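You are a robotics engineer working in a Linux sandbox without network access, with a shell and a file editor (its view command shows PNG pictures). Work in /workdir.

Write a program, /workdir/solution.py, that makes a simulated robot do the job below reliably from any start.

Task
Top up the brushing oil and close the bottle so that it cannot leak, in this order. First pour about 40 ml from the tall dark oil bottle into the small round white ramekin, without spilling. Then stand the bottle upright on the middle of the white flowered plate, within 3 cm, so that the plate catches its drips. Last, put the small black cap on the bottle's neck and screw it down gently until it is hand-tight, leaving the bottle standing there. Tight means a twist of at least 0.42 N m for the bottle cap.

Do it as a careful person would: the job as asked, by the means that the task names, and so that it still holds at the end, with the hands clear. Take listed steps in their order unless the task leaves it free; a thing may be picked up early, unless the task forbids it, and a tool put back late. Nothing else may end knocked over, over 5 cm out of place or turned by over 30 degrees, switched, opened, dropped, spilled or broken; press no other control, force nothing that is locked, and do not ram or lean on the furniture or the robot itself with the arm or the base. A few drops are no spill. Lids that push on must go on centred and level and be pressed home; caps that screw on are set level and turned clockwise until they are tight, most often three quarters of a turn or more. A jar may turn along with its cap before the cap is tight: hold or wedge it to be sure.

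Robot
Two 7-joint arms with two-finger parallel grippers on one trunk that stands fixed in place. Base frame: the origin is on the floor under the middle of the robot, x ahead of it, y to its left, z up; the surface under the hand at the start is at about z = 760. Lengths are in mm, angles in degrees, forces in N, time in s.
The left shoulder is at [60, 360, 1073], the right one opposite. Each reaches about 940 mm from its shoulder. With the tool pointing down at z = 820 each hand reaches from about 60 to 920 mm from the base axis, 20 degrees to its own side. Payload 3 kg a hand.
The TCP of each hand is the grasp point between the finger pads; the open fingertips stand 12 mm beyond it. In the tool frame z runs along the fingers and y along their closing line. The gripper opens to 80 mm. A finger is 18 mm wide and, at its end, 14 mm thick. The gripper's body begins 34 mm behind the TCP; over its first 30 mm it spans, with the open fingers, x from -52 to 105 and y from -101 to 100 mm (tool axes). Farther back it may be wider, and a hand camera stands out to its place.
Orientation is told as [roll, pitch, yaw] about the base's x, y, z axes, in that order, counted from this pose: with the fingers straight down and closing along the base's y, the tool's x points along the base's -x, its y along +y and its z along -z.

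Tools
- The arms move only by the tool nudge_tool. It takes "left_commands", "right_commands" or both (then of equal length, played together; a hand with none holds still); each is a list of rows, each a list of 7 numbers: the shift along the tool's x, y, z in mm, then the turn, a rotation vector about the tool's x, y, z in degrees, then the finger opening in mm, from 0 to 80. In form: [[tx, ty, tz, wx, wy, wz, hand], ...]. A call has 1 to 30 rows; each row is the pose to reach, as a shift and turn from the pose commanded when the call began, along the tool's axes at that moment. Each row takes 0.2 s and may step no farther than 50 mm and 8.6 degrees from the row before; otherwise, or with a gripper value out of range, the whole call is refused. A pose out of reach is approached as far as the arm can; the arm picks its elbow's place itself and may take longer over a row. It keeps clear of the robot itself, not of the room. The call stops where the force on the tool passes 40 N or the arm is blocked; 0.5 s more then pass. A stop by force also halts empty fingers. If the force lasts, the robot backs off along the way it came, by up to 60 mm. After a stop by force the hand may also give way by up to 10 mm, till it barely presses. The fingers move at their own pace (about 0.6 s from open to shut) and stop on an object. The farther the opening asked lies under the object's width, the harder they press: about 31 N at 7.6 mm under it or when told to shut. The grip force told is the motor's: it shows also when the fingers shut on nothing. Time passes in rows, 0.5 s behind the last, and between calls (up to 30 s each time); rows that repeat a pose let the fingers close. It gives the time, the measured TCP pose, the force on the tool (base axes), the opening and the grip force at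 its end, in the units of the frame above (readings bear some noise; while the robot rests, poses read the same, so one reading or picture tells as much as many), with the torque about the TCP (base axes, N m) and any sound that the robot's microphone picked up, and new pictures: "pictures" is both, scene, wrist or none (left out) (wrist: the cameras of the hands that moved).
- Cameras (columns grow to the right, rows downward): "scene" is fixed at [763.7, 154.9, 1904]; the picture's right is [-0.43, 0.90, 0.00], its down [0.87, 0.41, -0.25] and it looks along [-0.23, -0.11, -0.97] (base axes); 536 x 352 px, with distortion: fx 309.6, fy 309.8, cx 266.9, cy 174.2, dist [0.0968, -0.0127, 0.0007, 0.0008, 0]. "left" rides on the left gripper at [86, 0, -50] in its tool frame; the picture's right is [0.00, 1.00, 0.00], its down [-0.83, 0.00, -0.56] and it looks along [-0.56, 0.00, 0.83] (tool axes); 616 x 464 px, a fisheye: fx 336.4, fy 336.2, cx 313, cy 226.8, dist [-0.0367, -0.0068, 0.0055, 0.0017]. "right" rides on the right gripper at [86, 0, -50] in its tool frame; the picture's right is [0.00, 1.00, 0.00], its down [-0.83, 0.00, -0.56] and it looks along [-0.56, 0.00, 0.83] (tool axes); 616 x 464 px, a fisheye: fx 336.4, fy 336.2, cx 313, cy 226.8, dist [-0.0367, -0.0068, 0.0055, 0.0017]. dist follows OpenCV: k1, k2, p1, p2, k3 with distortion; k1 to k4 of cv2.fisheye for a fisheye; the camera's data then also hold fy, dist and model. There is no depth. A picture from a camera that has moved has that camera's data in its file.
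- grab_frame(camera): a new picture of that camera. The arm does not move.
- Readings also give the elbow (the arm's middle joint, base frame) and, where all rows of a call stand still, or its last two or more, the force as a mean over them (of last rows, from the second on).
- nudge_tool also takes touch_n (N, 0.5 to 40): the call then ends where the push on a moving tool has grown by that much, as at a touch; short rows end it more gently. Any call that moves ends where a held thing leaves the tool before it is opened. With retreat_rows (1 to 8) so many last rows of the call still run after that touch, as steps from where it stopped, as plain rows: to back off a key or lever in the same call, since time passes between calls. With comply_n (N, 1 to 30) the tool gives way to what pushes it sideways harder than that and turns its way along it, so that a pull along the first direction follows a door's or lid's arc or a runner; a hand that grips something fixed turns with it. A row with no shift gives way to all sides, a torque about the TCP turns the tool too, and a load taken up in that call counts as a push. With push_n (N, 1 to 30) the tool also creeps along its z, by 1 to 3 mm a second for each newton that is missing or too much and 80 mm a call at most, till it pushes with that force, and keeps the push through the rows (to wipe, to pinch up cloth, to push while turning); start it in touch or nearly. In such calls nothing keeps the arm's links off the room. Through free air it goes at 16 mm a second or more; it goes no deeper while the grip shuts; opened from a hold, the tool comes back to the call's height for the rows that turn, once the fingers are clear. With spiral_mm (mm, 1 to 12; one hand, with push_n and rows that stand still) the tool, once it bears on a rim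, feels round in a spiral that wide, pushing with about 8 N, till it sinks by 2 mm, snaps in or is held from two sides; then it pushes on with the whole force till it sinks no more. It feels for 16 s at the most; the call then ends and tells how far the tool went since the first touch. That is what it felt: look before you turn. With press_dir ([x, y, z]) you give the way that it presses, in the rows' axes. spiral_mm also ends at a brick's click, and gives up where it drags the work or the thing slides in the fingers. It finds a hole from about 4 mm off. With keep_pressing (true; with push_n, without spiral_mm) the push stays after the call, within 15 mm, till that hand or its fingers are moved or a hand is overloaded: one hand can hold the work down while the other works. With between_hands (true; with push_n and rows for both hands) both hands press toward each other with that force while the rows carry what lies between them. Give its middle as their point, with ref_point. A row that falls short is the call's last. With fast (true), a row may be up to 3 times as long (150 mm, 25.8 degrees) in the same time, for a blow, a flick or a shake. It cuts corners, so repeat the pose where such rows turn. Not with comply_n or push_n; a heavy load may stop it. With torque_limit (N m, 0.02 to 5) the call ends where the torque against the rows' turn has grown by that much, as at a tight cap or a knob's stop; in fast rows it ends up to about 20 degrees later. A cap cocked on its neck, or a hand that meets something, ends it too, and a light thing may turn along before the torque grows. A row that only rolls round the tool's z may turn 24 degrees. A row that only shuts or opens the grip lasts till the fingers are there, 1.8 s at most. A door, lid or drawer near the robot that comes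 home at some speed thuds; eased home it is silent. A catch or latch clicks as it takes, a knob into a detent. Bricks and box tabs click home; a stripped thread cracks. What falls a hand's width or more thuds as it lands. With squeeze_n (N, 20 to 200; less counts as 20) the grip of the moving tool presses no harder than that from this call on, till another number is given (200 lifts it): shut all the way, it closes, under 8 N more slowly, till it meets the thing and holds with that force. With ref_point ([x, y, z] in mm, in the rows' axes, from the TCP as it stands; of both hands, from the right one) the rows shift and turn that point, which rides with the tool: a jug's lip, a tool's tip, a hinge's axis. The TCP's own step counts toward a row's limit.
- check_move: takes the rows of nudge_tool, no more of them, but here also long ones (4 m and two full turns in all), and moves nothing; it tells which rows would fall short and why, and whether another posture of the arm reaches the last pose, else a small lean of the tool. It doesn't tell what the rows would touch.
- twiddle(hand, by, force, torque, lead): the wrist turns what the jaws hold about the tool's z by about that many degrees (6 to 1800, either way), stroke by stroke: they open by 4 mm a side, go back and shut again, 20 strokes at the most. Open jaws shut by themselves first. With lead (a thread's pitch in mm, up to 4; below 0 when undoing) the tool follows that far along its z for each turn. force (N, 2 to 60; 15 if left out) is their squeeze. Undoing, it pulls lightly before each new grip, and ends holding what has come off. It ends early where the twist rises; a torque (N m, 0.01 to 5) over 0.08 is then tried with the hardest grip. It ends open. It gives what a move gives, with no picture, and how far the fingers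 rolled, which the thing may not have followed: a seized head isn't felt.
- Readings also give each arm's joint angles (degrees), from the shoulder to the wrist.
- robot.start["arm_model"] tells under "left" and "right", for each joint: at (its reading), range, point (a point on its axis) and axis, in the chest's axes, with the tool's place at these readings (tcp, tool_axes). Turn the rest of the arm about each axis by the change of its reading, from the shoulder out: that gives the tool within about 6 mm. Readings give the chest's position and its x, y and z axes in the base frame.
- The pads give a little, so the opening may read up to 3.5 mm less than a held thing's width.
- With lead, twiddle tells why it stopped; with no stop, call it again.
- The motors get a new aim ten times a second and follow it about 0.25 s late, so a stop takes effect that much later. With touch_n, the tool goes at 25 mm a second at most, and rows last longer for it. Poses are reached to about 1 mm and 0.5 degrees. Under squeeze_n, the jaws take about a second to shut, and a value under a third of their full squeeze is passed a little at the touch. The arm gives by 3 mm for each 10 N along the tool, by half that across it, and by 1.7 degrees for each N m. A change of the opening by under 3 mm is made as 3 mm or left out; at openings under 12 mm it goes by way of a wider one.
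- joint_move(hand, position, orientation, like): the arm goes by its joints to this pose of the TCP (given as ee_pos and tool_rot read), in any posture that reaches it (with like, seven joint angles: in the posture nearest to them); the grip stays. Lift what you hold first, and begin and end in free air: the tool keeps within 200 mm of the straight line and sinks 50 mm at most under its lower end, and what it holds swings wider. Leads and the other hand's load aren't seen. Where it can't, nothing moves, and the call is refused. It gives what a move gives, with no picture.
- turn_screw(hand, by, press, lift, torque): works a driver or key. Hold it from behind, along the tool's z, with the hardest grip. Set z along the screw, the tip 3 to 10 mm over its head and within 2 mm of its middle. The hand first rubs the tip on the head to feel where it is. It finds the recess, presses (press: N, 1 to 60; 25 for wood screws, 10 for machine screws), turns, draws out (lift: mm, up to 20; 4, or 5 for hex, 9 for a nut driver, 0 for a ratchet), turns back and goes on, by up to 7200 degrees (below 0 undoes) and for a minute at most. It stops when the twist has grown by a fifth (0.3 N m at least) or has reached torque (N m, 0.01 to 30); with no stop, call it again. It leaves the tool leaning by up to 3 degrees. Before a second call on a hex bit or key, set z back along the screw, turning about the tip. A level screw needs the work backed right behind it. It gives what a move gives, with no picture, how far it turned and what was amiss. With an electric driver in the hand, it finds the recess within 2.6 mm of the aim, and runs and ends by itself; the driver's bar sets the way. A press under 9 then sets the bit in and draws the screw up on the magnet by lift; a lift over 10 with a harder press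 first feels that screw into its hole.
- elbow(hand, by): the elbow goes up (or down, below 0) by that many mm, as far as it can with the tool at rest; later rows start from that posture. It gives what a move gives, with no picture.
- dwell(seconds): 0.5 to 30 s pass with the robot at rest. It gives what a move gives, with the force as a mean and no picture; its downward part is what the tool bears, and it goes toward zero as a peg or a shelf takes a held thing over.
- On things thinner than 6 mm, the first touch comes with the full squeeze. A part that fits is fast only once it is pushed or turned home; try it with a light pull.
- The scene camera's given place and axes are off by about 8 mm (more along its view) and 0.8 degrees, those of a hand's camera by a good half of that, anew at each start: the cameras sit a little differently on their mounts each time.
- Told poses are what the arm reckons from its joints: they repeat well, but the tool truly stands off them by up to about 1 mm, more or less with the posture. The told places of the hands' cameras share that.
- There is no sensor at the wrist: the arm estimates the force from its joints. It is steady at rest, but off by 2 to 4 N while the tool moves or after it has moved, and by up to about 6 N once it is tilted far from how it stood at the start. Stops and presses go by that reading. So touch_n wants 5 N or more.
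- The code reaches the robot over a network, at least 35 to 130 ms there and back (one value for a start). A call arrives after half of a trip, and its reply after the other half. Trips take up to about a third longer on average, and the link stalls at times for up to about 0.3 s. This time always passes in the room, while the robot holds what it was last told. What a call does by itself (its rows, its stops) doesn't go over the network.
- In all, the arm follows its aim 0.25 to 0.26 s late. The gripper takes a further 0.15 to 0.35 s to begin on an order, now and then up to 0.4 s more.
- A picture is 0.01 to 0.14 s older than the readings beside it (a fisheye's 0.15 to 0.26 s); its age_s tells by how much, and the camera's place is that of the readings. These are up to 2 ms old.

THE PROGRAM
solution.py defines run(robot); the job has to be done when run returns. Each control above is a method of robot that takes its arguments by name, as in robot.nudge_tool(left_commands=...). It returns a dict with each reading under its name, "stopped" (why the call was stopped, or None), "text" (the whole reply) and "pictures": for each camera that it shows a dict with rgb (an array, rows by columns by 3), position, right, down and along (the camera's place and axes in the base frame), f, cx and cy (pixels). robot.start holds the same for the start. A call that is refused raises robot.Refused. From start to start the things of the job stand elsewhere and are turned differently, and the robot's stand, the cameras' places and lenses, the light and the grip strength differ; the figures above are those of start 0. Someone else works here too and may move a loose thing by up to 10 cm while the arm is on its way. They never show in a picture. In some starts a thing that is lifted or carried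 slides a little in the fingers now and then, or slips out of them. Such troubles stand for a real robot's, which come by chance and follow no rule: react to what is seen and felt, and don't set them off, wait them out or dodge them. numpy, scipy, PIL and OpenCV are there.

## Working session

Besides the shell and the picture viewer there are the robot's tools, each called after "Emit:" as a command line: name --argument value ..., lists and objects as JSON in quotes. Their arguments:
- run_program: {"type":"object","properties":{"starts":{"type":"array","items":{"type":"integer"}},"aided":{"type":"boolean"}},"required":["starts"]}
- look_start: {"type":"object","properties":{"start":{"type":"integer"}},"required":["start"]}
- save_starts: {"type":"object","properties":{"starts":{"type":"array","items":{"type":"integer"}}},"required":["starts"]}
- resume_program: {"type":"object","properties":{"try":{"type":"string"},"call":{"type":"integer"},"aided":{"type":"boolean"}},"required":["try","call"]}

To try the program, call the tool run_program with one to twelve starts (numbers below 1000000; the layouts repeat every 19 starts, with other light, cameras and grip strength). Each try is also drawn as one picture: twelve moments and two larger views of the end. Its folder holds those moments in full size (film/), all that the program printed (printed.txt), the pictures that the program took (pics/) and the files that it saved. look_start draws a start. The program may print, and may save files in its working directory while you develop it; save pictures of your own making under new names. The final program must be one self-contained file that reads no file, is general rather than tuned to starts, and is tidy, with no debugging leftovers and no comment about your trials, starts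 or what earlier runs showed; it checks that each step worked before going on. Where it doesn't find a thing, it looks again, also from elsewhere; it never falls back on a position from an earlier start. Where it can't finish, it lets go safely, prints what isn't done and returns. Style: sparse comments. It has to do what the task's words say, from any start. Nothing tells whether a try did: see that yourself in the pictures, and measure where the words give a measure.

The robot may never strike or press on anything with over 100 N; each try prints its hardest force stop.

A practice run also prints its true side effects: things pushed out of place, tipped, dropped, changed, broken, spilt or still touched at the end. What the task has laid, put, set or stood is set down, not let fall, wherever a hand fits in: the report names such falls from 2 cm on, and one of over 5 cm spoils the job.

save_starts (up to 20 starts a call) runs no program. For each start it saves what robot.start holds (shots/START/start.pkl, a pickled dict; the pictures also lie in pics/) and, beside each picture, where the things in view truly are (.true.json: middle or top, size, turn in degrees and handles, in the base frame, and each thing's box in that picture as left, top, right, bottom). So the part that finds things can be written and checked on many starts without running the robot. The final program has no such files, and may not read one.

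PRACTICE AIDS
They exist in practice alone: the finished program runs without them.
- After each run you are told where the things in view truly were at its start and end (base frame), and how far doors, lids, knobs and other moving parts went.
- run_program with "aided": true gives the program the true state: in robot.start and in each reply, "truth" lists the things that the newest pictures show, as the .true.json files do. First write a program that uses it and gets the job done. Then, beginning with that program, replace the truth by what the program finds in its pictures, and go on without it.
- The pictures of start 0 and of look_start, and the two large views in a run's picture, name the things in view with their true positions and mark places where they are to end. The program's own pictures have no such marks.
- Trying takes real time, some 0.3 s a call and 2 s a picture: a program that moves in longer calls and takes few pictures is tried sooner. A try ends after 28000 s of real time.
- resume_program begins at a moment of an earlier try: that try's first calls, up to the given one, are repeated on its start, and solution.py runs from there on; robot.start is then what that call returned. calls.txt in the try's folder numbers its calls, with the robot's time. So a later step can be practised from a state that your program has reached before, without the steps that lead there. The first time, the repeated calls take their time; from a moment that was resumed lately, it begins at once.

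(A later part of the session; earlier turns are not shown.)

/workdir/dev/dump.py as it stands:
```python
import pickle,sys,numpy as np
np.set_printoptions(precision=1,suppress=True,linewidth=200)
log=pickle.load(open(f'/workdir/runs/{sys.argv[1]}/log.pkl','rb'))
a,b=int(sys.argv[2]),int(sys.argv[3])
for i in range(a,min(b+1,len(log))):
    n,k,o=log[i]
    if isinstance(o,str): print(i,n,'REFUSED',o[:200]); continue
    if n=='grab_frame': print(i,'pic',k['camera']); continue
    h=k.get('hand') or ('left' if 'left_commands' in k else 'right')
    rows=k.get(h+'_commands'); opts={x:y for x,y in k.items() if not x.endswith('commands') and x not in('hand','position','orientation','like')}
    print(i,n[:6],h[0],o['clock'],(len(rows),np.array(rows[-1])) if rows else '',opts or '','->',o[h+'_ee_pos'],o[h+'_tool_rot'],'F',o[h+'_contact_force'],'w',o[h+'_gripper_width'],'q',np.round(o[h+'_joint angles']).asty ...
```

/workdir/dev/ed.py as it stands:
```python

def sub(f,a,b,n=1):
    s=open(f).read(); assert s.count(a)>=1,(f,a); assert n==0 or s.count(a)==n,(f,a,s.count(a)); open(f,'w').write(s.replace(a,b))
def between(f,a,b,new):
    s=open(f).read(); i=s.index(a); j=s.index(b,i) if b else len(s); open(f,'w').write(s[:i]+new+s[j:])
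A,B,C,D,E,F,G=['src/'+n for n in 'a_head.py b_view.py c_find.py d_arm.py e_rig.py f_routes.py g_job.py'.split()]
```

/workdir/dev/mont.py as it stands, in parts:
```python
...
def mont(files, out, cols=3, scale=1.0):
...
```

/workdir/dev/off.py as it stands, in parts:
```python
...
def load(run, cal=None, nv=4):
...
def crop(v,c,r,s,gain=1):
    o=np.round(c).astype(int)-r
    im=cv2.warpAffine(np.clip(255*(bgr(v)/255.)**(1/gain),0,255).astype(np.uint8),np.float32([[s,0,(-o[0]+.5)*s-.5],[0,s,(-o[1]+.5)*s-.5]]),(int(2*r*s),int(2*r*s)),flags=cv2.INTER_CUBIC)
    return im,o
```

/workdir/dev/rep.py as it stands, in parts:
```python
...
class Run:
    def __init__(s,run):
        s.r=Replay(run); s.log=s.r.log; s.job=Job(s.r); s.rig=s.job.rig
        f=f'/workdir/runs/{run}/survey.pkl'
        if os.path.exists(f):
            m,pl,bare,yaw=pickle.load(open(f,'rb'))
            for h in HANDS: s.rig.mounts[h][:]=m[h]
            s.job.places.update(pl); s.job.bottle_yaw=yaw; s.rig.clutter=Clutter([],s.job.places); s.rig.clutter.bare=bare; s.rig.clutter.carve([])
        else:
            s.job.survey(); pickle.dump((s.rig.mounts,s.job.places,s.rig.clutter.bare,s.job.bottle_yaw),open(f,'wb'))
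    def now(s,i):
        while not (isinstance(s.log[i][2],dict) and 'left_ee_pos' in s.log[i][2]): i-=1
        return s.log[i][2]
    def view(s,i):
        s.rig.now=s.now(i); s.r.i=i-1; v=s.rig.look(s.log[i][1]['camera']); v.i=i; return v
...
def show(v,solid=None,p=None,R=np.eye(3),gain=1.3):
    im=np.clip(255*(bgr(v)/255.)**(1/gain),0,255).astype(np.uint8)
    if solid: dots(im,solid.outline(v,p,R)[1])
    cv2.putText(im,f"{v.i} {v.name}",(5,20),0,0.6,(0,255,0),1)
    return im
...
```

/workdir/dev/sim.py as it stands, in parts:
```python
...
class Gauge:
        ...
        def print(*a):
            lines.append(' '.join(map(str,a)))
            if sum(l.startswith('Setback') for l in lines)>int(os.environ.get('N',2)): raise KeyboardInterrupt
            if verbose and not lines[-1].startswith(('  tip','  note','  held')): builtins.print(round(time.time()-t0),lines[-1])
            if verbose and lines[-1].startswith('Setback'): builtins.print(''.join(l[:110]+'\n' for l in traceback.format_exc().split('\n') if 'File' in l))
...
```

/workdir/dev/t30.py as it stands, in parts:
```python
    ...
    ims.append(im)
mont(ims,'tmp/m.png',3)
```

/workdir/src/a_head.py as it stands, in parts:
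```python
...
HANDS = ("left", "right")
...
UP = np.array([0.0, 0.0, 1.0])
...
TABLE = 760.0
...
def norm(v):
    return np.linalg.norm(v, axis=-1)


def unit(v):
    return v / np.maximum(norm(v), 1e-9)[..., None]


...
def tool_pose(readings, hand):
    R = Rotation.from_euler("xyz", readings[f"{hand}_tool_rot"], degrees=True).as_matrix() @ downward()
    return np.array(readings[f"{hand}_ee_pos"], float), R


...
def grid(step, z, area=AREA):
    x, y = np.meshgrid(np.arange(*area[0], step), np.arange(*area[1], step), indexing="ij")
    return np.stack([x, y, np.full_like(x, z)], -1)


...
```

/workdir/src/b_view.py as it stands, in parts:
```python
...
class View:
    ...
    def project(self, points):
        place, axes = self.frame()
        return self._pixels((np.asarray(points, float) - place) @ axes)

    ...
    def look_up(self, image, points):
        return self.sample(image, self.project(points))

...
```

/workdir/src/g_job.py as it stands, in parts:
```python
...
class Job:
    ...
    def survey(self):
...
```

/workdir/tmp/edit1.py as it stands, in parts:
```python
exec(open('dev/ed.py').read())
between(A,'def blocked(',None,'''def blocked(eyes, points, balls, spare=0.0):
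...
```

```bash
cd /workdir && for s in 39 40 44 54; do echo == $s; grep -E "grasp|held|None|seat|first|twiddle|free cap|cap plan|set down" runs/021_start$s/debug.txt | sed 's/array//; s/   */ /g' | cut -c1-150 ; done;  for s in 39 40 44 47 50 54; do echo == $s; grep "  tip" runs/021_start$s/debug.txt | awk '{printf "%s/%s ", $3, $5}' | cut -c100-; echo; done
```

```text
== 39
[14] free cap 1.9311990127631462
[14] grasp right 147.0 [811.9 -41. 913. 45. 0. 0. ] 3.76
[36] held [149.3 3.6 -3. 0.1 -0.4] [0.95] 203
[38] held [148. 3.7 -3. -0.2 0.6] [0.94] 166
[48] held [149.6 0.7 -3. 0.4 -4.5] [0.94] 118
[129] held [147.1 3.4 2.6 -1.2 -1.2] [0.96] 180
[131] held [147.5 3.7 3. 0.1 -0.7] [0.94] 172
[133] set down bottle stopped in row 8 (right hand): the force on the tool changed by as much as was asked; the [440.2 -90.3 918. ]
[146] grasp left 188.0 [440.8 -90.7 918. -13.8 0. 0. ] 0.18
[173] cap plan right 1.66 [ 0. 0. 17.2] [ 799.6 30.2 960. -140. 0. 0. ] [ 441.5 -87.4 1061. -420. 0. 0. ]
[187] seat 8.533568649752624 -1.7666455448641045 [-0.3 -1.1 -0.1] [-4.8 -2.1 -1.8]
[191] first False 100.10078997408252 [-1.7 -8.5 6.9]
[192] twiddle the twist at the wrist rose to the torque asked for 355.10078997408255 [ 441.5 -86.6 1072.5]
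== 40
[14] free cap 1000.0
[21] cap plan left 1.85 [ 0. 0. 15.8] [799.2 80.1 960. -30. 0. 0. ] [519.8 245.9 760. -45. 0. 0. ]
[32] set down cap stopped in row 15 (left hand): the force on the tool changed by as much as was asked; the [520.1 245.4 760. ]
[34] grasp right 134.0 [831.6 -59.6 913. -43.1 0. 0. ] 1.55
[57] held [134.9 4.4 -2.9 -0.4 0.4] [0.93] 147
[59] held [134.8 4. -2.1 -0. 0.2] [0.95] 126
[76] held [134.5 3.4 -0. -8.3 -0.8] [0.8, 0.2, 0.19, 0.24, 0.3] 57
[175] held [134.8 3.9 -2.2 -2.3 4.1] [0.92] 148
[177] held [135.8 3.7 -3. 0. 2.9] [0.94] 145
[179] set down bottle stopped in row 8 (right hand): the force on the tool changed by as much as was asked; the [605.1 10.5 918.3]
[193] grasp right 188.0 [605.2 10.8 918. -42.1 0. 0. ] 0.07
[220] cap plan left 1.55 [ 0. 0. 15.8] [ 519.6 247.1 960. -140. 0. 0. ] [ 605.5 10.8 1061. -265. 0. 0. ]
[233] seat 9.766786531371736 -0.5321635561992935 [1.3 0.1 1.2] [-0.5 -2.1 -0.5]
[237] first False 99.7947769753954 [ 0.1 -0.6 6.1]
[238] twiddle the twist at the wrist rose to the torque asked for 349.7947769753954 [ 605.9 10.7 1072.2]
== 44
[14] free cap 1000.0
[24] cap plan left 1.71 [ 0. 0. 15.8] [799.9 129.6 960. -30. 0. 0. ] [ 502.8 307.5 760. -105. 0. 0. ]
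[35] set down cap stopped in row 14 (left hand): the force on the tool changed by as much as was asked; the [504.3 306.6 762.1]
[42] grasp left 134.0 [828.3 51.3 913. 20.7 0. 0. ] 3.02
[64] held [170. 1.1 0.8 0. -7.8] [0.95] 124
[65] set down bottle stopped in row 4 (left hand): the force on the tool changed by as much as was asked; the c [824.7 55.4 912.5]
[68] grasp left 134.0 [824.5 55.3 913. 21.9 0. 0. ] 2.82
[88] grasp right 134.0 [825.1 51.4 913. -0.3 0. 0. ] 2.18
[103] grasp left 134.0 [825.4 51.9 913. 19.9 0. 0. ] 2.9
[127] held [166.8 5.2 1.4 0.2 -0.3] [0.74, 0.91] 176
[128] set down bottle stopped in row 5 (left hand): the force on the tool changed by as much as was asked; the c [823.2 58. 912. ]
[131] grasp left 134.0 [823.5 57. 913. 14.2 0. 0. ] 2.56
[150] held [134.8 3.9 0.1 -0.1 1.6] [0.96] 199
[152] held [134.6 4.5 0.1 -0.1 1.3] [0.95] 177
[165] held [135.9 10. -3. -0.9 3.1] [0.78, 0.79, 0.5, 0.5, 0.44] 165
[245] held [139.5 10. 0.9 -0.9 -1.4] [0.97] 170
[247] held [140.4 9.4 1.9 -0. -1.9] [0.98] 163
[249] set down bottle stopped in row 7 (left hand): the force on the tool changed by as much as was asked; the c [626.6 92.4 917.3]
[268] grasp right 188.0 [626.7 92.2 918. 118.3 0. 0. ] 0.12
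[292] cap plan left 1.04 [ 0. 0. 15.] [501.4 305.4 960. 80. 0. 0. ] [ 629.3 92.3 1061. -115. 0. 0. ]
[305] seat -0.599908614866763 -0.599908614866763 [-0.5 0.2 -1. ] [ 0.4 0.1 -0.6]
[309] first False 99.89939430685726 [-2.1 1.3 6.5]
[310] twiddle the twist at the wrist rose to the torque asked for 383.8993943068573 [ 629.1 92.4 1072. ]
== 54
[14] free cap 1.885251023422531
[24] cap plan left 1.42 [ 0. 0. 17.8] [ 800.1 80.5 960. -150. 0. 0. ] [482.2 257.8 760. -30. 0. 0. ]
[36] set down cap stopped in row 14 (left hand): the force on the tool changed by as much as was asked; the [482.1 256.2 760.6]
[40] grasp left 134.0 [834.6 -80.8 913. 13. 0. 0. ] 1.98
[63] held [135.5 6.4 3. -0.1 0.2] [0.96] 149
[65] held [134.3 5.5 1.8 -0. 0.2] [0.97] 171
[77] held [135.7 3.7 -2.3 -0.2 -0.3] [0.93] 117
[162] held [134.7 -0. 0.9 -0. 0.7] [0.97] 183
[164] held [134.7 -0.4 0.9 0.1 0.3] [0.97] 177
[166] set down bottle stopped in row 8 (left hand): the force on the tool changed by as much as was asked; the c [526.8 11.6 917.4]
[182] grasp right 188.0 [526.9 11.3 918. -11.3 0. 0. ] 0.09
[207] cap plan left 1.06 [ 0. 0. 15.] [ 483.5 256.6 960. -140. 0. 0. ] [ 523.8 7.2 1061. -245. 0. 0. ]
[220] seat 9.299999999999955 -1.099885768705235 [-0.7 0.3 -0.1] [-0.4 1.5 -1.1]
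[224] first False 99.8977703732901 [-0.8 4.5 5.3]
[225] twiddle the twist at the wrist rose to the torque asked for 353.8977703732901 [ 525.4 10.1 1073.3]
== 39
7/0.5 82.11/0.7 82.85/0.4 83.52/0.2 84.12/0.3 84.67/0.3 85.22/0.8 85.77/0.5 86.32/1.0 86.87/1.3 87.42/0.9 87.97/4.9 88.22/10.2 88.22/15.1 88.12/21.3 87.96/23.0 88.01/25.4 88.21/29.4 88.17/30.9 88.13/34.8 88.04/36.9 87.96/37.3 88.06/39.2 88.18/39.4 81.18/40.5 

== 40
1.93/0.1 82.69/0.3 83.38/-0.1 83.99/0.0 84.54/0.1 85.09/-0.0 85.64/-0.4 86.19/0.0 86.74/0.1 87.29/0.0 87.84/-0.2 88.39/0.0 88.94/-0.3 89.49/0.3 90.04/-0.1 90.59/0.3 91.14/0.2 91.69/4.3 91.94/10.7 91.82/18.5 91.45/25.2 91.11/27.6 90.98/29.2 91.09/30.7 91.2/31.3 91.33/32.4 91.47/32.9 91.62/33.9 91.77/36.3 91.81/38.4 91.79/41.6 84.79/43.6 

== 44
81.93/0.3 82.69/0.2 83.38/-0.1 83.99/0.4 84.54/0.3 85.09/-0.4 85.64/0.0 86.19/0.7 86.74/-0.1 87.29/0.4 87.84/1.4 88.39/5.4 88.54/12.7 88.27/19.2 87.82/20.7 87.77/23.9 87.94/25.9 88.02/27.1 88.2/29.0 88.31/29.7 88.44/32.2 88.46/35.4 88.32/38.9 81.32/40.6 

== 47
0 81.93/-0.3 82.69/-0.4 83.38/0.1 83.99/-0.3 84.54/-0.4 85.09/0.0 85.64/-0.2 86.19/-0.1 86.74/-0.2 87.29/-2.3 87.84/-1.4 88.39/4.8 88.45/14.9 87.95/21.2 87.45/23.4 87.42/26.9 87.47/28.8 87.48/30.9 87.51/32.4 87.53/34.9 87.54/35.6 87.59/36.3 87.74/37.4 87.87/38.8 87.97/38.9 88.12/39.0 88.35/41.2 81.35/43.8 

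== 50
.0 81.93/0.1 82.69/0.4 83.38/-0.1 83.99/0.2 84.54/0.1 85.09/-0.3 85.64/0.1 86.19/1.1 86.74/0.5 87.29/0.3 87.84/-0.3 88.39/-3.1 88.94/0.2 89.49/5.7 89.32/16.7 88.82/24.4 88.32/27.3 87.95/29.1 87.92/29.5 88.06/29.6 88.31/32.7 88.31/33.7 88.24/30.2 88.49/30.7 88.74/33.0 88.78/33.7 88.8/34.8 88.91/37.9 88.84/39.8 81.84/43.6 

== 54
1.93/0.3 82.69/0.0 83.38/0.2 83.99/0.3 84.54/0.2 85.09/0.3 85.64/0.7 86.19/0.5 86.74/0.3 87.29/0.8 87.84/0.7 88.39/5.5 88.56/11.7 88.27/19.7 87.77/23.9 87.33/25.5 87.35/26.2 87.6/26.4 87.85/27.1 88.1/28.5 88.3/31.0 88.32/33.3 88.22/34.9 88.19/36.4 88.19/37.8 88.21/39.6 81.21/40.2 
```

```bash
cd /workdir && export OMP_NUM_THREADS=1 OPENBLAS_NUM_THREADS=1 && cat > dev/t31.py <<'E'
exec(open('dev/rep.py').read())
for s in sys.argv[1:]:
    log=pickle.load(open(f'runs/{s}/log.pkl','rb')); now=None; print('==',s); last=None; seen=set()
    for i,(n,k,o) in enumerate(log):
        if isinstance(o,str): continue
        if 'clock' in o and 'left_ee_pos' in o: now=o
        if n!='grab_frame': continue
        T={t['name']:t for t in o['truth']}
        if 'oil dish' in T: last=T['oil dish']
        for hand in HANDS:
            w=now[hand+'_gripper_width']
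            if abs(w-32.4)<2 and 'bottle cap' in T:
                p,R=tool_pose(now,hand); d=np.array(T['bottle cap']['centre'])-p; x=unit(np.cross(R[:,1],UP))
                print(i,'cap-tcp',d,'x',round(d@x,1),'tilt',T['bottle cap'].get('tilt'),'bottle',T.get('olive oil bottle',{}).get('centre'),T.get('olive oil bottle',{}).get('tilt'))
            if 55<w<78 and round(w) not in seen: seen.add(round(w)); print(i,hand,'width',w)
    print(last)
E
python3 dev/t31.py 021_start39 021_start40 021_start44 021_start47 021_start50 021_start54; python3 dev/dump.py 021_start39 178 193 | cut -c1-260; grep "note" runs/021_start39/debug.txt | tail -12
```

```text
== 021_start39
36 right width 58.0
167 left width 59.2
184 cap-tcp [ 0.9 -0.5 -6.4] x 0.4 tilt 0 bottle [442.0, -88.0, 918.0] 0
{'name': 'oil dish', 'centre': [440.0, -475.0, 783.0], 'size': [90.0, 88.0, 46.0], 'yaw': 172.0, 'tilt': 0, 'foot_top_z': [760.0, 806.0]}
== 021_start40
57 right width 58.7
76 right width 58.2
230 cap-tcp [ 0.8 -1.  -6.1] x -1.2 tilt 1 bottle [607.0, 11.0, 918.0] 0
{'name': 'oil dish', 'centre': [380.0, -202.0, 783.0], 'size': [90.0, 88.0, 46.0], 'yaw': 36.0, 'tilt': 0, 'foot_top_z': [760.0, 806.0]}
== 021_start44
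64 left width 59.6
127 left width 58.1
303 cap-tcp [-1.1 -0.2 -5.6] x -0.5 tilt 0 bottle [628.0, 91.0, 918.0] 0
{'name': 'oil dish', 'centre': [336.0, -211.0, 783.0], 'size': [90.0, 88.0, 46.0], 'yaw': -105.0, 'tilt': 0, 'foot_top_z': [760.0, 806.0]}
== 021_start47
131 left width 59.8
298 right width 58.7
311 cap-tcp [ 0.2 -1.1 -6.3] x 1.1 tilt 0 bottle [598.0, -33.0, 918.0] 0
{'name': 'oil dish', 'centre': [370.0, -117.0, 783.0], 'size': [90.0, 88.0, 46.0], 'yaw': -163.0, 'tilt': 0, 'foot_top_z': [760.0, 806.0]}
== 021_start50
41 left width 59.6
85 left width 58.3
311 cap-tcp [ 1.1  0.8 -6.2] x -0.4 tilt 1 bottle [549.0, 16.0, 918.0] 0
{'name': 'oil dish', 'centre': [334.0, -206.0, 783.0], 'size': [90.0, 88.0, 46.0], 'yaw': -173.0, 'tilt': 0, 'foot_top_z': [760.0, 806.0]}
== 021_start54
63 left width 58.1
217 cap-tcp [ 2.6  0.2 -5.5] x -2.6 tilt 0 bottle [525.0, 10.0, 918.0] 0
{'name': 'oil dish', 'centre': [314.0, 33.0, 783.0], 'size': [90.0, 88.0, 46.0], 'yaw': 12.0, 'tilt': 0, 'foot_top_z': [760.0, 806.0]}
178 pic right
179 nudge_ r 233.0 (5, array([-15.3,   0.2,  31.5,  -0. ,   0. ,  -0. ,  54. ]))  -> [798.7, 33.0, 776.6] [0.1, 26.1, -139.9] F [0.0, 0.4, -0.5] w 53.9 q [   1   80   46   59  -60   35 -171] 
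180 nudge_ r 234.9 (4, array([0., 0., 0., 0., 0., 0., 0.]))  -> [798.7, 33.0, 776.6] [0.1, 26.1, -139.9] F [0.0, 0.5, -0.5] w 32.5 q [   1   80   46   59  -60   35 -171] 
181 nudge_ r 238.2 (13, array([  87.7,    0. , -179.8,   -0. ,    0. ,   -0. ,    0. ]))  -> [798.3, 32.7, 977.2] [0.1, 26.1, -139.8] F [0.4, 0.3, -1.2] w 32.5 q [  -6   63   56   66  -54   48 -172] 
182 nudge_ r 245.1 (30, array([-141.7,  -93.3, -248.8,  -53.5,   -0.2,  109.6,    0. ]))  -> [556.2, -48.4, 1138.1] [0.0, 26.1, 98.0] F [1.6, -1.0, 0.1] w 32.5 q [ -2  19  50  90 -34  95 -48] 
183 nudge_ r 248.3 (13, array([ 19.8, 120. ,   9.6, -25.5,  -0. ,  52.3,   0. ]))  -> [441.1, -86.5, 1137.4] [0.1, 26.1, 40.0] F [1.0, -1.0, -0.4] w 32.5 q [ -7   2  44 105  -2 100  -3] 
184 pic right
185 nudge_ r 250.8 (6, array([-20.9,  -2.2,  31.2,   0.1,  -0.1,  -0. ,   0. ]))  -> [446.5, -85.6, 1100.1] [0.0, 25.7, 40.0] F [1.2, -1.0, 1.9] w 32.5 q [ -7   3  44 108  -3  95  -2] 
186 nudge_ r 253.9 (19, array([-12.3,  -0. ,  25.2,   0. ,   0. ,   0. ,   0. ])) {'touch_n': 6} -> [446.6, -85.5, 1086.7] [0.0, 25.7, 40.0] F [0.3, -1.5, 2.5] w 32.5 q [ -6   4  44 110  -4  93  -2] stopped in row 12 (right hand): the force on the tool changed
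187 nudge_ r 269.1 (5, array([0., 0., 0., 0., 0., 0., 0.])) {'push_n': 8, 'spiral_mm': 6, 'press_dir': [-0.4336590845875443, 0.0, 0.9010770213220917]} -> [441.5, -87.0, 1076.4] [-0.1, 26.0, 39.9] F [0.9, -2.1, 1.8] w 32.5 q [ -6   4  43 112  -3  92  -2] stoppe
188 nudge_ r 271.0 (4, array([ 0.,  0.,  0.,  0.,  0.,  0., 54.]))  -> [441.6, -87.1, 1076.4] [-0.1, 26.0, 39.9] F [0.8, -1.5, 1.2] w 54.5 q [ -6   4  43 112  -3  92  -2] 
189 nudge_ r 273.1 (7, array([ -4.7,  -1.5,  -1.9,  -0.1, -26. ,  -0.1,  54. ]))  -> [446.8, -84.6, 1075.6] [0.2, 0.1, 40.1] F [-0.1, -0.8, 0.4] w 54.5 q [ -5 -16  38 132  12  62 -14] 
190 nudge_ r 275.2 (4, array([0., 0., 0., 0., 0., 0., 0.]))  -> [446.3, -83.9, 1076.0] [0.2, 0.0, 40.1] F [-0.9, 0.6, 0.8] w 32.2 q [ -5 -16  38 132  12  62 -14] 
191 nudge_ r 280.4 (23, array([  0.,   0.,   0.,   0.,   0., 100.,   0.])) {'push_n': 6, 'torque_limit': 0.35} -> [446.3, -87.4, 1075.0] [-0.6, -0.2, -60.0] F [-1.7, -8.5, 6.9] w 32.2 q [-19 -20  50 131  17  63  82] 
192 twiddl r 325.9  {'by': 540, 'force': 25, 'torque': np.float64(0.6), 'lead': 3.6} -> [441.5, -86.6, 1072.5] [-0.1, -0.1, 92.2] F [0.6, -1.0, 0.9] w 50.2 q [ 12 -14  22 133   6  60 -62] the twist at the wrist rose to the torque asked for
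193 nudge_ r 327.3 (4, array([ 0.,  0.,  0.,  0.,  0.,  0., 54.]))  -> [441.5, -86.6, 1072.5] [-0.1, -0.1, 92.2] F [0.6, -1.1, 0.9] w 54.2 q [ 12 -14  22 133   6  60 -62] 
[144]   note cap (array([799.6,  30.2]), 1.0, 65)
[154]   note bottle (array([441.9, -89.6,  80.2]), 0.64, 258)
[157]   note bottle (array([441.9, -88.7,  81.3]), 0.72, 333)
[160]   note bottle (array([442.2, -88.7,  72.1]), 0.69, 273)
[163]   note bottle (array([441.7, -88.3,  81.3]), 0.77, 264)
[165]   note bottle (array([441.5, -87.4,  79.5]), 0.95, 191)
[167]   note plate (array([441.6, -88.5]), 0.87, 53)
[174]   note cap (array([798.5,  33.1]), 1.0, 64)
[176]   note cap (array([798.5,  33.1]), 1.0, 67)
[178]   note cap (array([798.7,  33. ]), 0.99, 66)
[184]   note bottle (array([446.4, -84.9,  67. ]), 0.53, 86)
[199]   note bottle (array([440.1, -86.3,  74.7]), 0.75, 166)
```

```bash
cd /workdir && export OMP_NUM_THREADS=1 OPENBLAS_NUM_THREADS=1 && python3 - <<'EOF'
exec(open('dev/ed.py').read())
sub('dev/rep.py',"s.job.survey();","s.job.free_cap=lambda:None; s.job.survey();")
EOF
cat > dev/t32.py <<'E'
exec(open('dev/rep.py').read())
ims=[]
for s in sys.argv[1:]:
    r=Run(s); c=r.rig.clutter
    area=((550,1000),(-250,400)); pts=grid(1.25,TABLE,area); st=[]
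    for i in range(2,15):
        if r.log[i][0]=='grab_frame':
            v=r.view(i); val,cl=v.look_up(v.rgb,pts); val[~cl]=np.nan; st.append(val)
    with warnings.catch_warnings():
        warnings.simplefilter('ignore'); im=np.ascontiguousarray(np.nan_to_num(np.nanmedian(st,0))[...,::-1]).astype(np.uint8)
    H=c.heights[45:90,50:115]
    for i,j in zip(*np.nonzero(H)): cv2.putText(im,str(int(H[i,j]/10)),(j*8-3,i*8+3),0,0.28,(0,255,0) if H[i,j]<50 else (255,255,0),1)
    ims.append(im)
mont(ims,'tmp/m.png',2)
E
python3 dev/t32.py 021_start40 021_start44 021_start47 021_start50
```

```text
  note bottle (array([831.61, -63.09, -43.4 ]), 0.82, 767)
  note plate (array([607.67,  10.11]), 0.85, 382)
  note ramekin (array([ 381.97, -201.82]), 0.83, 300)
  note bottle (array([831.89, -60.12,  53.11]), 0.94, 886)
  note plate (array([606.04,  10.89]), 0.99, 447)
  note ramekin (array([ 380.15, -202.63]), 0.94, 335)
  note bottle (array([831.56, -59.58,  46.87]), 0.92, 863)
  note plate (array([605.3 ,  10.93]), 1.0, 452)
  note ramekin (array([ 379.6 , -202.83]), 0.94, 337)
  note cap (array([799.18,  80.12]), 0.96, 275)
  note mill (array([769.78, 190.55]), 0.81, 639)
  note bottle (array([829.13,  53.23,  20.76]), 0.86, 849)
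  note plate (array([627.52,  91.81]), 0.86, 384)
  note ramekin (array([ 334.09, -213.53]), 0.83, 310)
  note bottle (array([828.37,  51.47,  20.67]), 0.95, 944)
  note plate (array([627.47,  90.81]), 0.97, 445)
  note ramekin (array([ 335.02, -212.14]), 0.92, 345)
  note bottle (array([828.26,  51.27,  20.72]), 0.95, 947)
  note plate (array([627.79,  90.97]), 0.98, 448)
  note ramekin (array([ 335.32, -211.86]), 0.93, 350)
  note cap (array([799.91, 129.62]), 0.96, 268)
  note mill (array([770.37, 239.72]), 0.81, 638)
  note bottle (array([772.44, -66.33,  25.75]), 0.78, 763)
  note plate (array([593.7 , -28.05]), 0.83, 367)
  note ramekin (array([ 367.2 , -118.45]), 0.82, 356)
  note bottle (array([773.08, -65.46,  26.47]), 0.89, 880)
  note plate (array([596.13, -28.34]), 0.97, 435)
  note ramekin (array([ 369.02, -116.89]), 0.92, 398)
  note bottle (array([773.34, -65.46,  25.11]), 0.93, 926)
  note plate (array([596.63, -28.14]), 0.98, 436)
  note ramekin (array([ 369.47, -116.74]), 0.92, 401)
  note cap (array([799.32,  30.69]), 0.75, 197)
  note mill (array([770.95, 140.97]), 0.77, 622)
  note bottle (array([851.24, -39.46,  26.28]), 0.64, 579)
  note plate (array([544.56,  17.26]), 0.65, 304)
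  note ramekin (array([ 335.24, -204.04]), 0.56, 205)
  note bottle (array([851.78, -33.94,  27.  ]), 0.9, 828)
  note plate (array([546.66,  18.4 ]), 0.92, 430)
  note ramekin (array([ 333.73, -205.37]), 0.89, 324)
  note bottle (array([851.5 , -32.65, 111.43]), 0.94, 858)
  note plate (array([547.11,  18.21]), 0.98, 452)
  note ramekin (array([ 334.4 , -205.54]), 0.93, 335)
  note cap (array([849.84,  79.29]), 0.88, 244)
  note mill (array([820.21, 189.7 ]), 0.81, 644)
```

View /workdir/tmp/m.png

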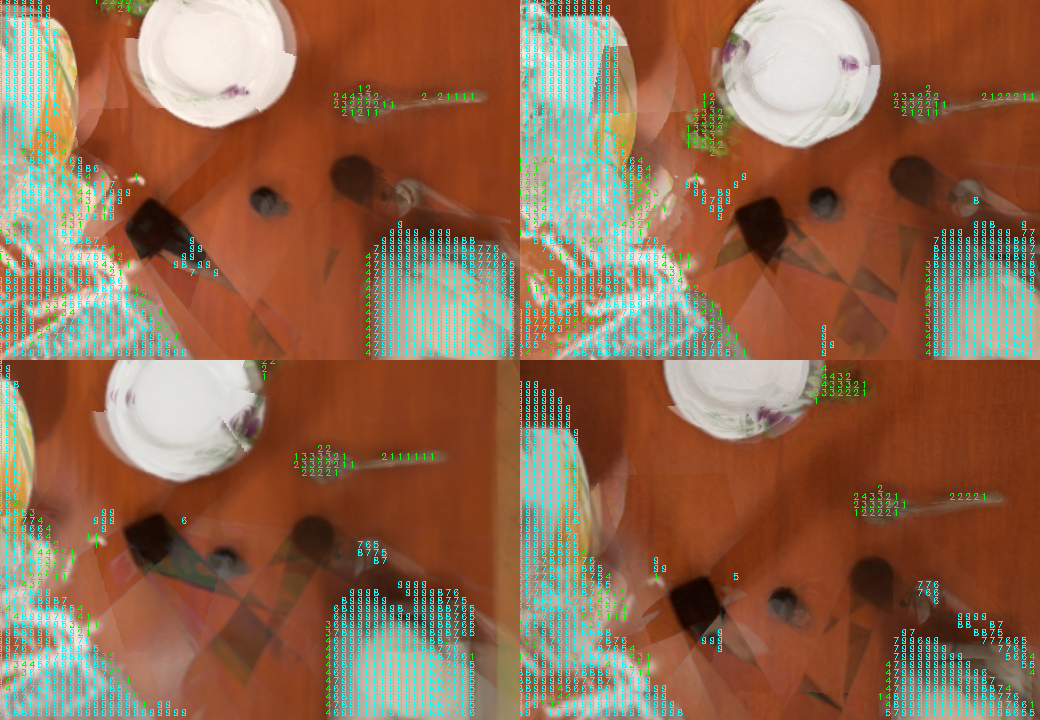

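```bash
cd /workdir && export OMP_NUM_THREADS=1 OPENBLAS_NUM_THREADS=1 && cat > dev/t33.py <<'E'
exec(open('dev/rep.py').read())
import re,builtins
print=lambda *a:None
ims=[]
for s in sys.argv[1:]:
    r=Run(s); L=open(f'runs/{s}/debug.txt').read()
    tips=[int(x) for x in re.findall(r'\[(\d+)\]   tip',L)]
    p=r.job.places['ramekin']
    v=r.view(tips[-6]); ims.append(cv2.resize(show(v),(320,241)))
    for i in (tips[0],tips[-6],tips[-1]):
        v=r.view(i); im,o=crop(v,v.project(p+25*UP),int(60*336/norm(v.place-p)),1,1.2); ims.append(cv2.resize(im,(320,320),interpolation=cv2.INTER_CUBIC)[40:281])
mont(ims,'tmp/m.png',4)
E
python3 dev/t33.py 021_start39 021_start40 021_start47 021_start50
```

```text
(no output)
```

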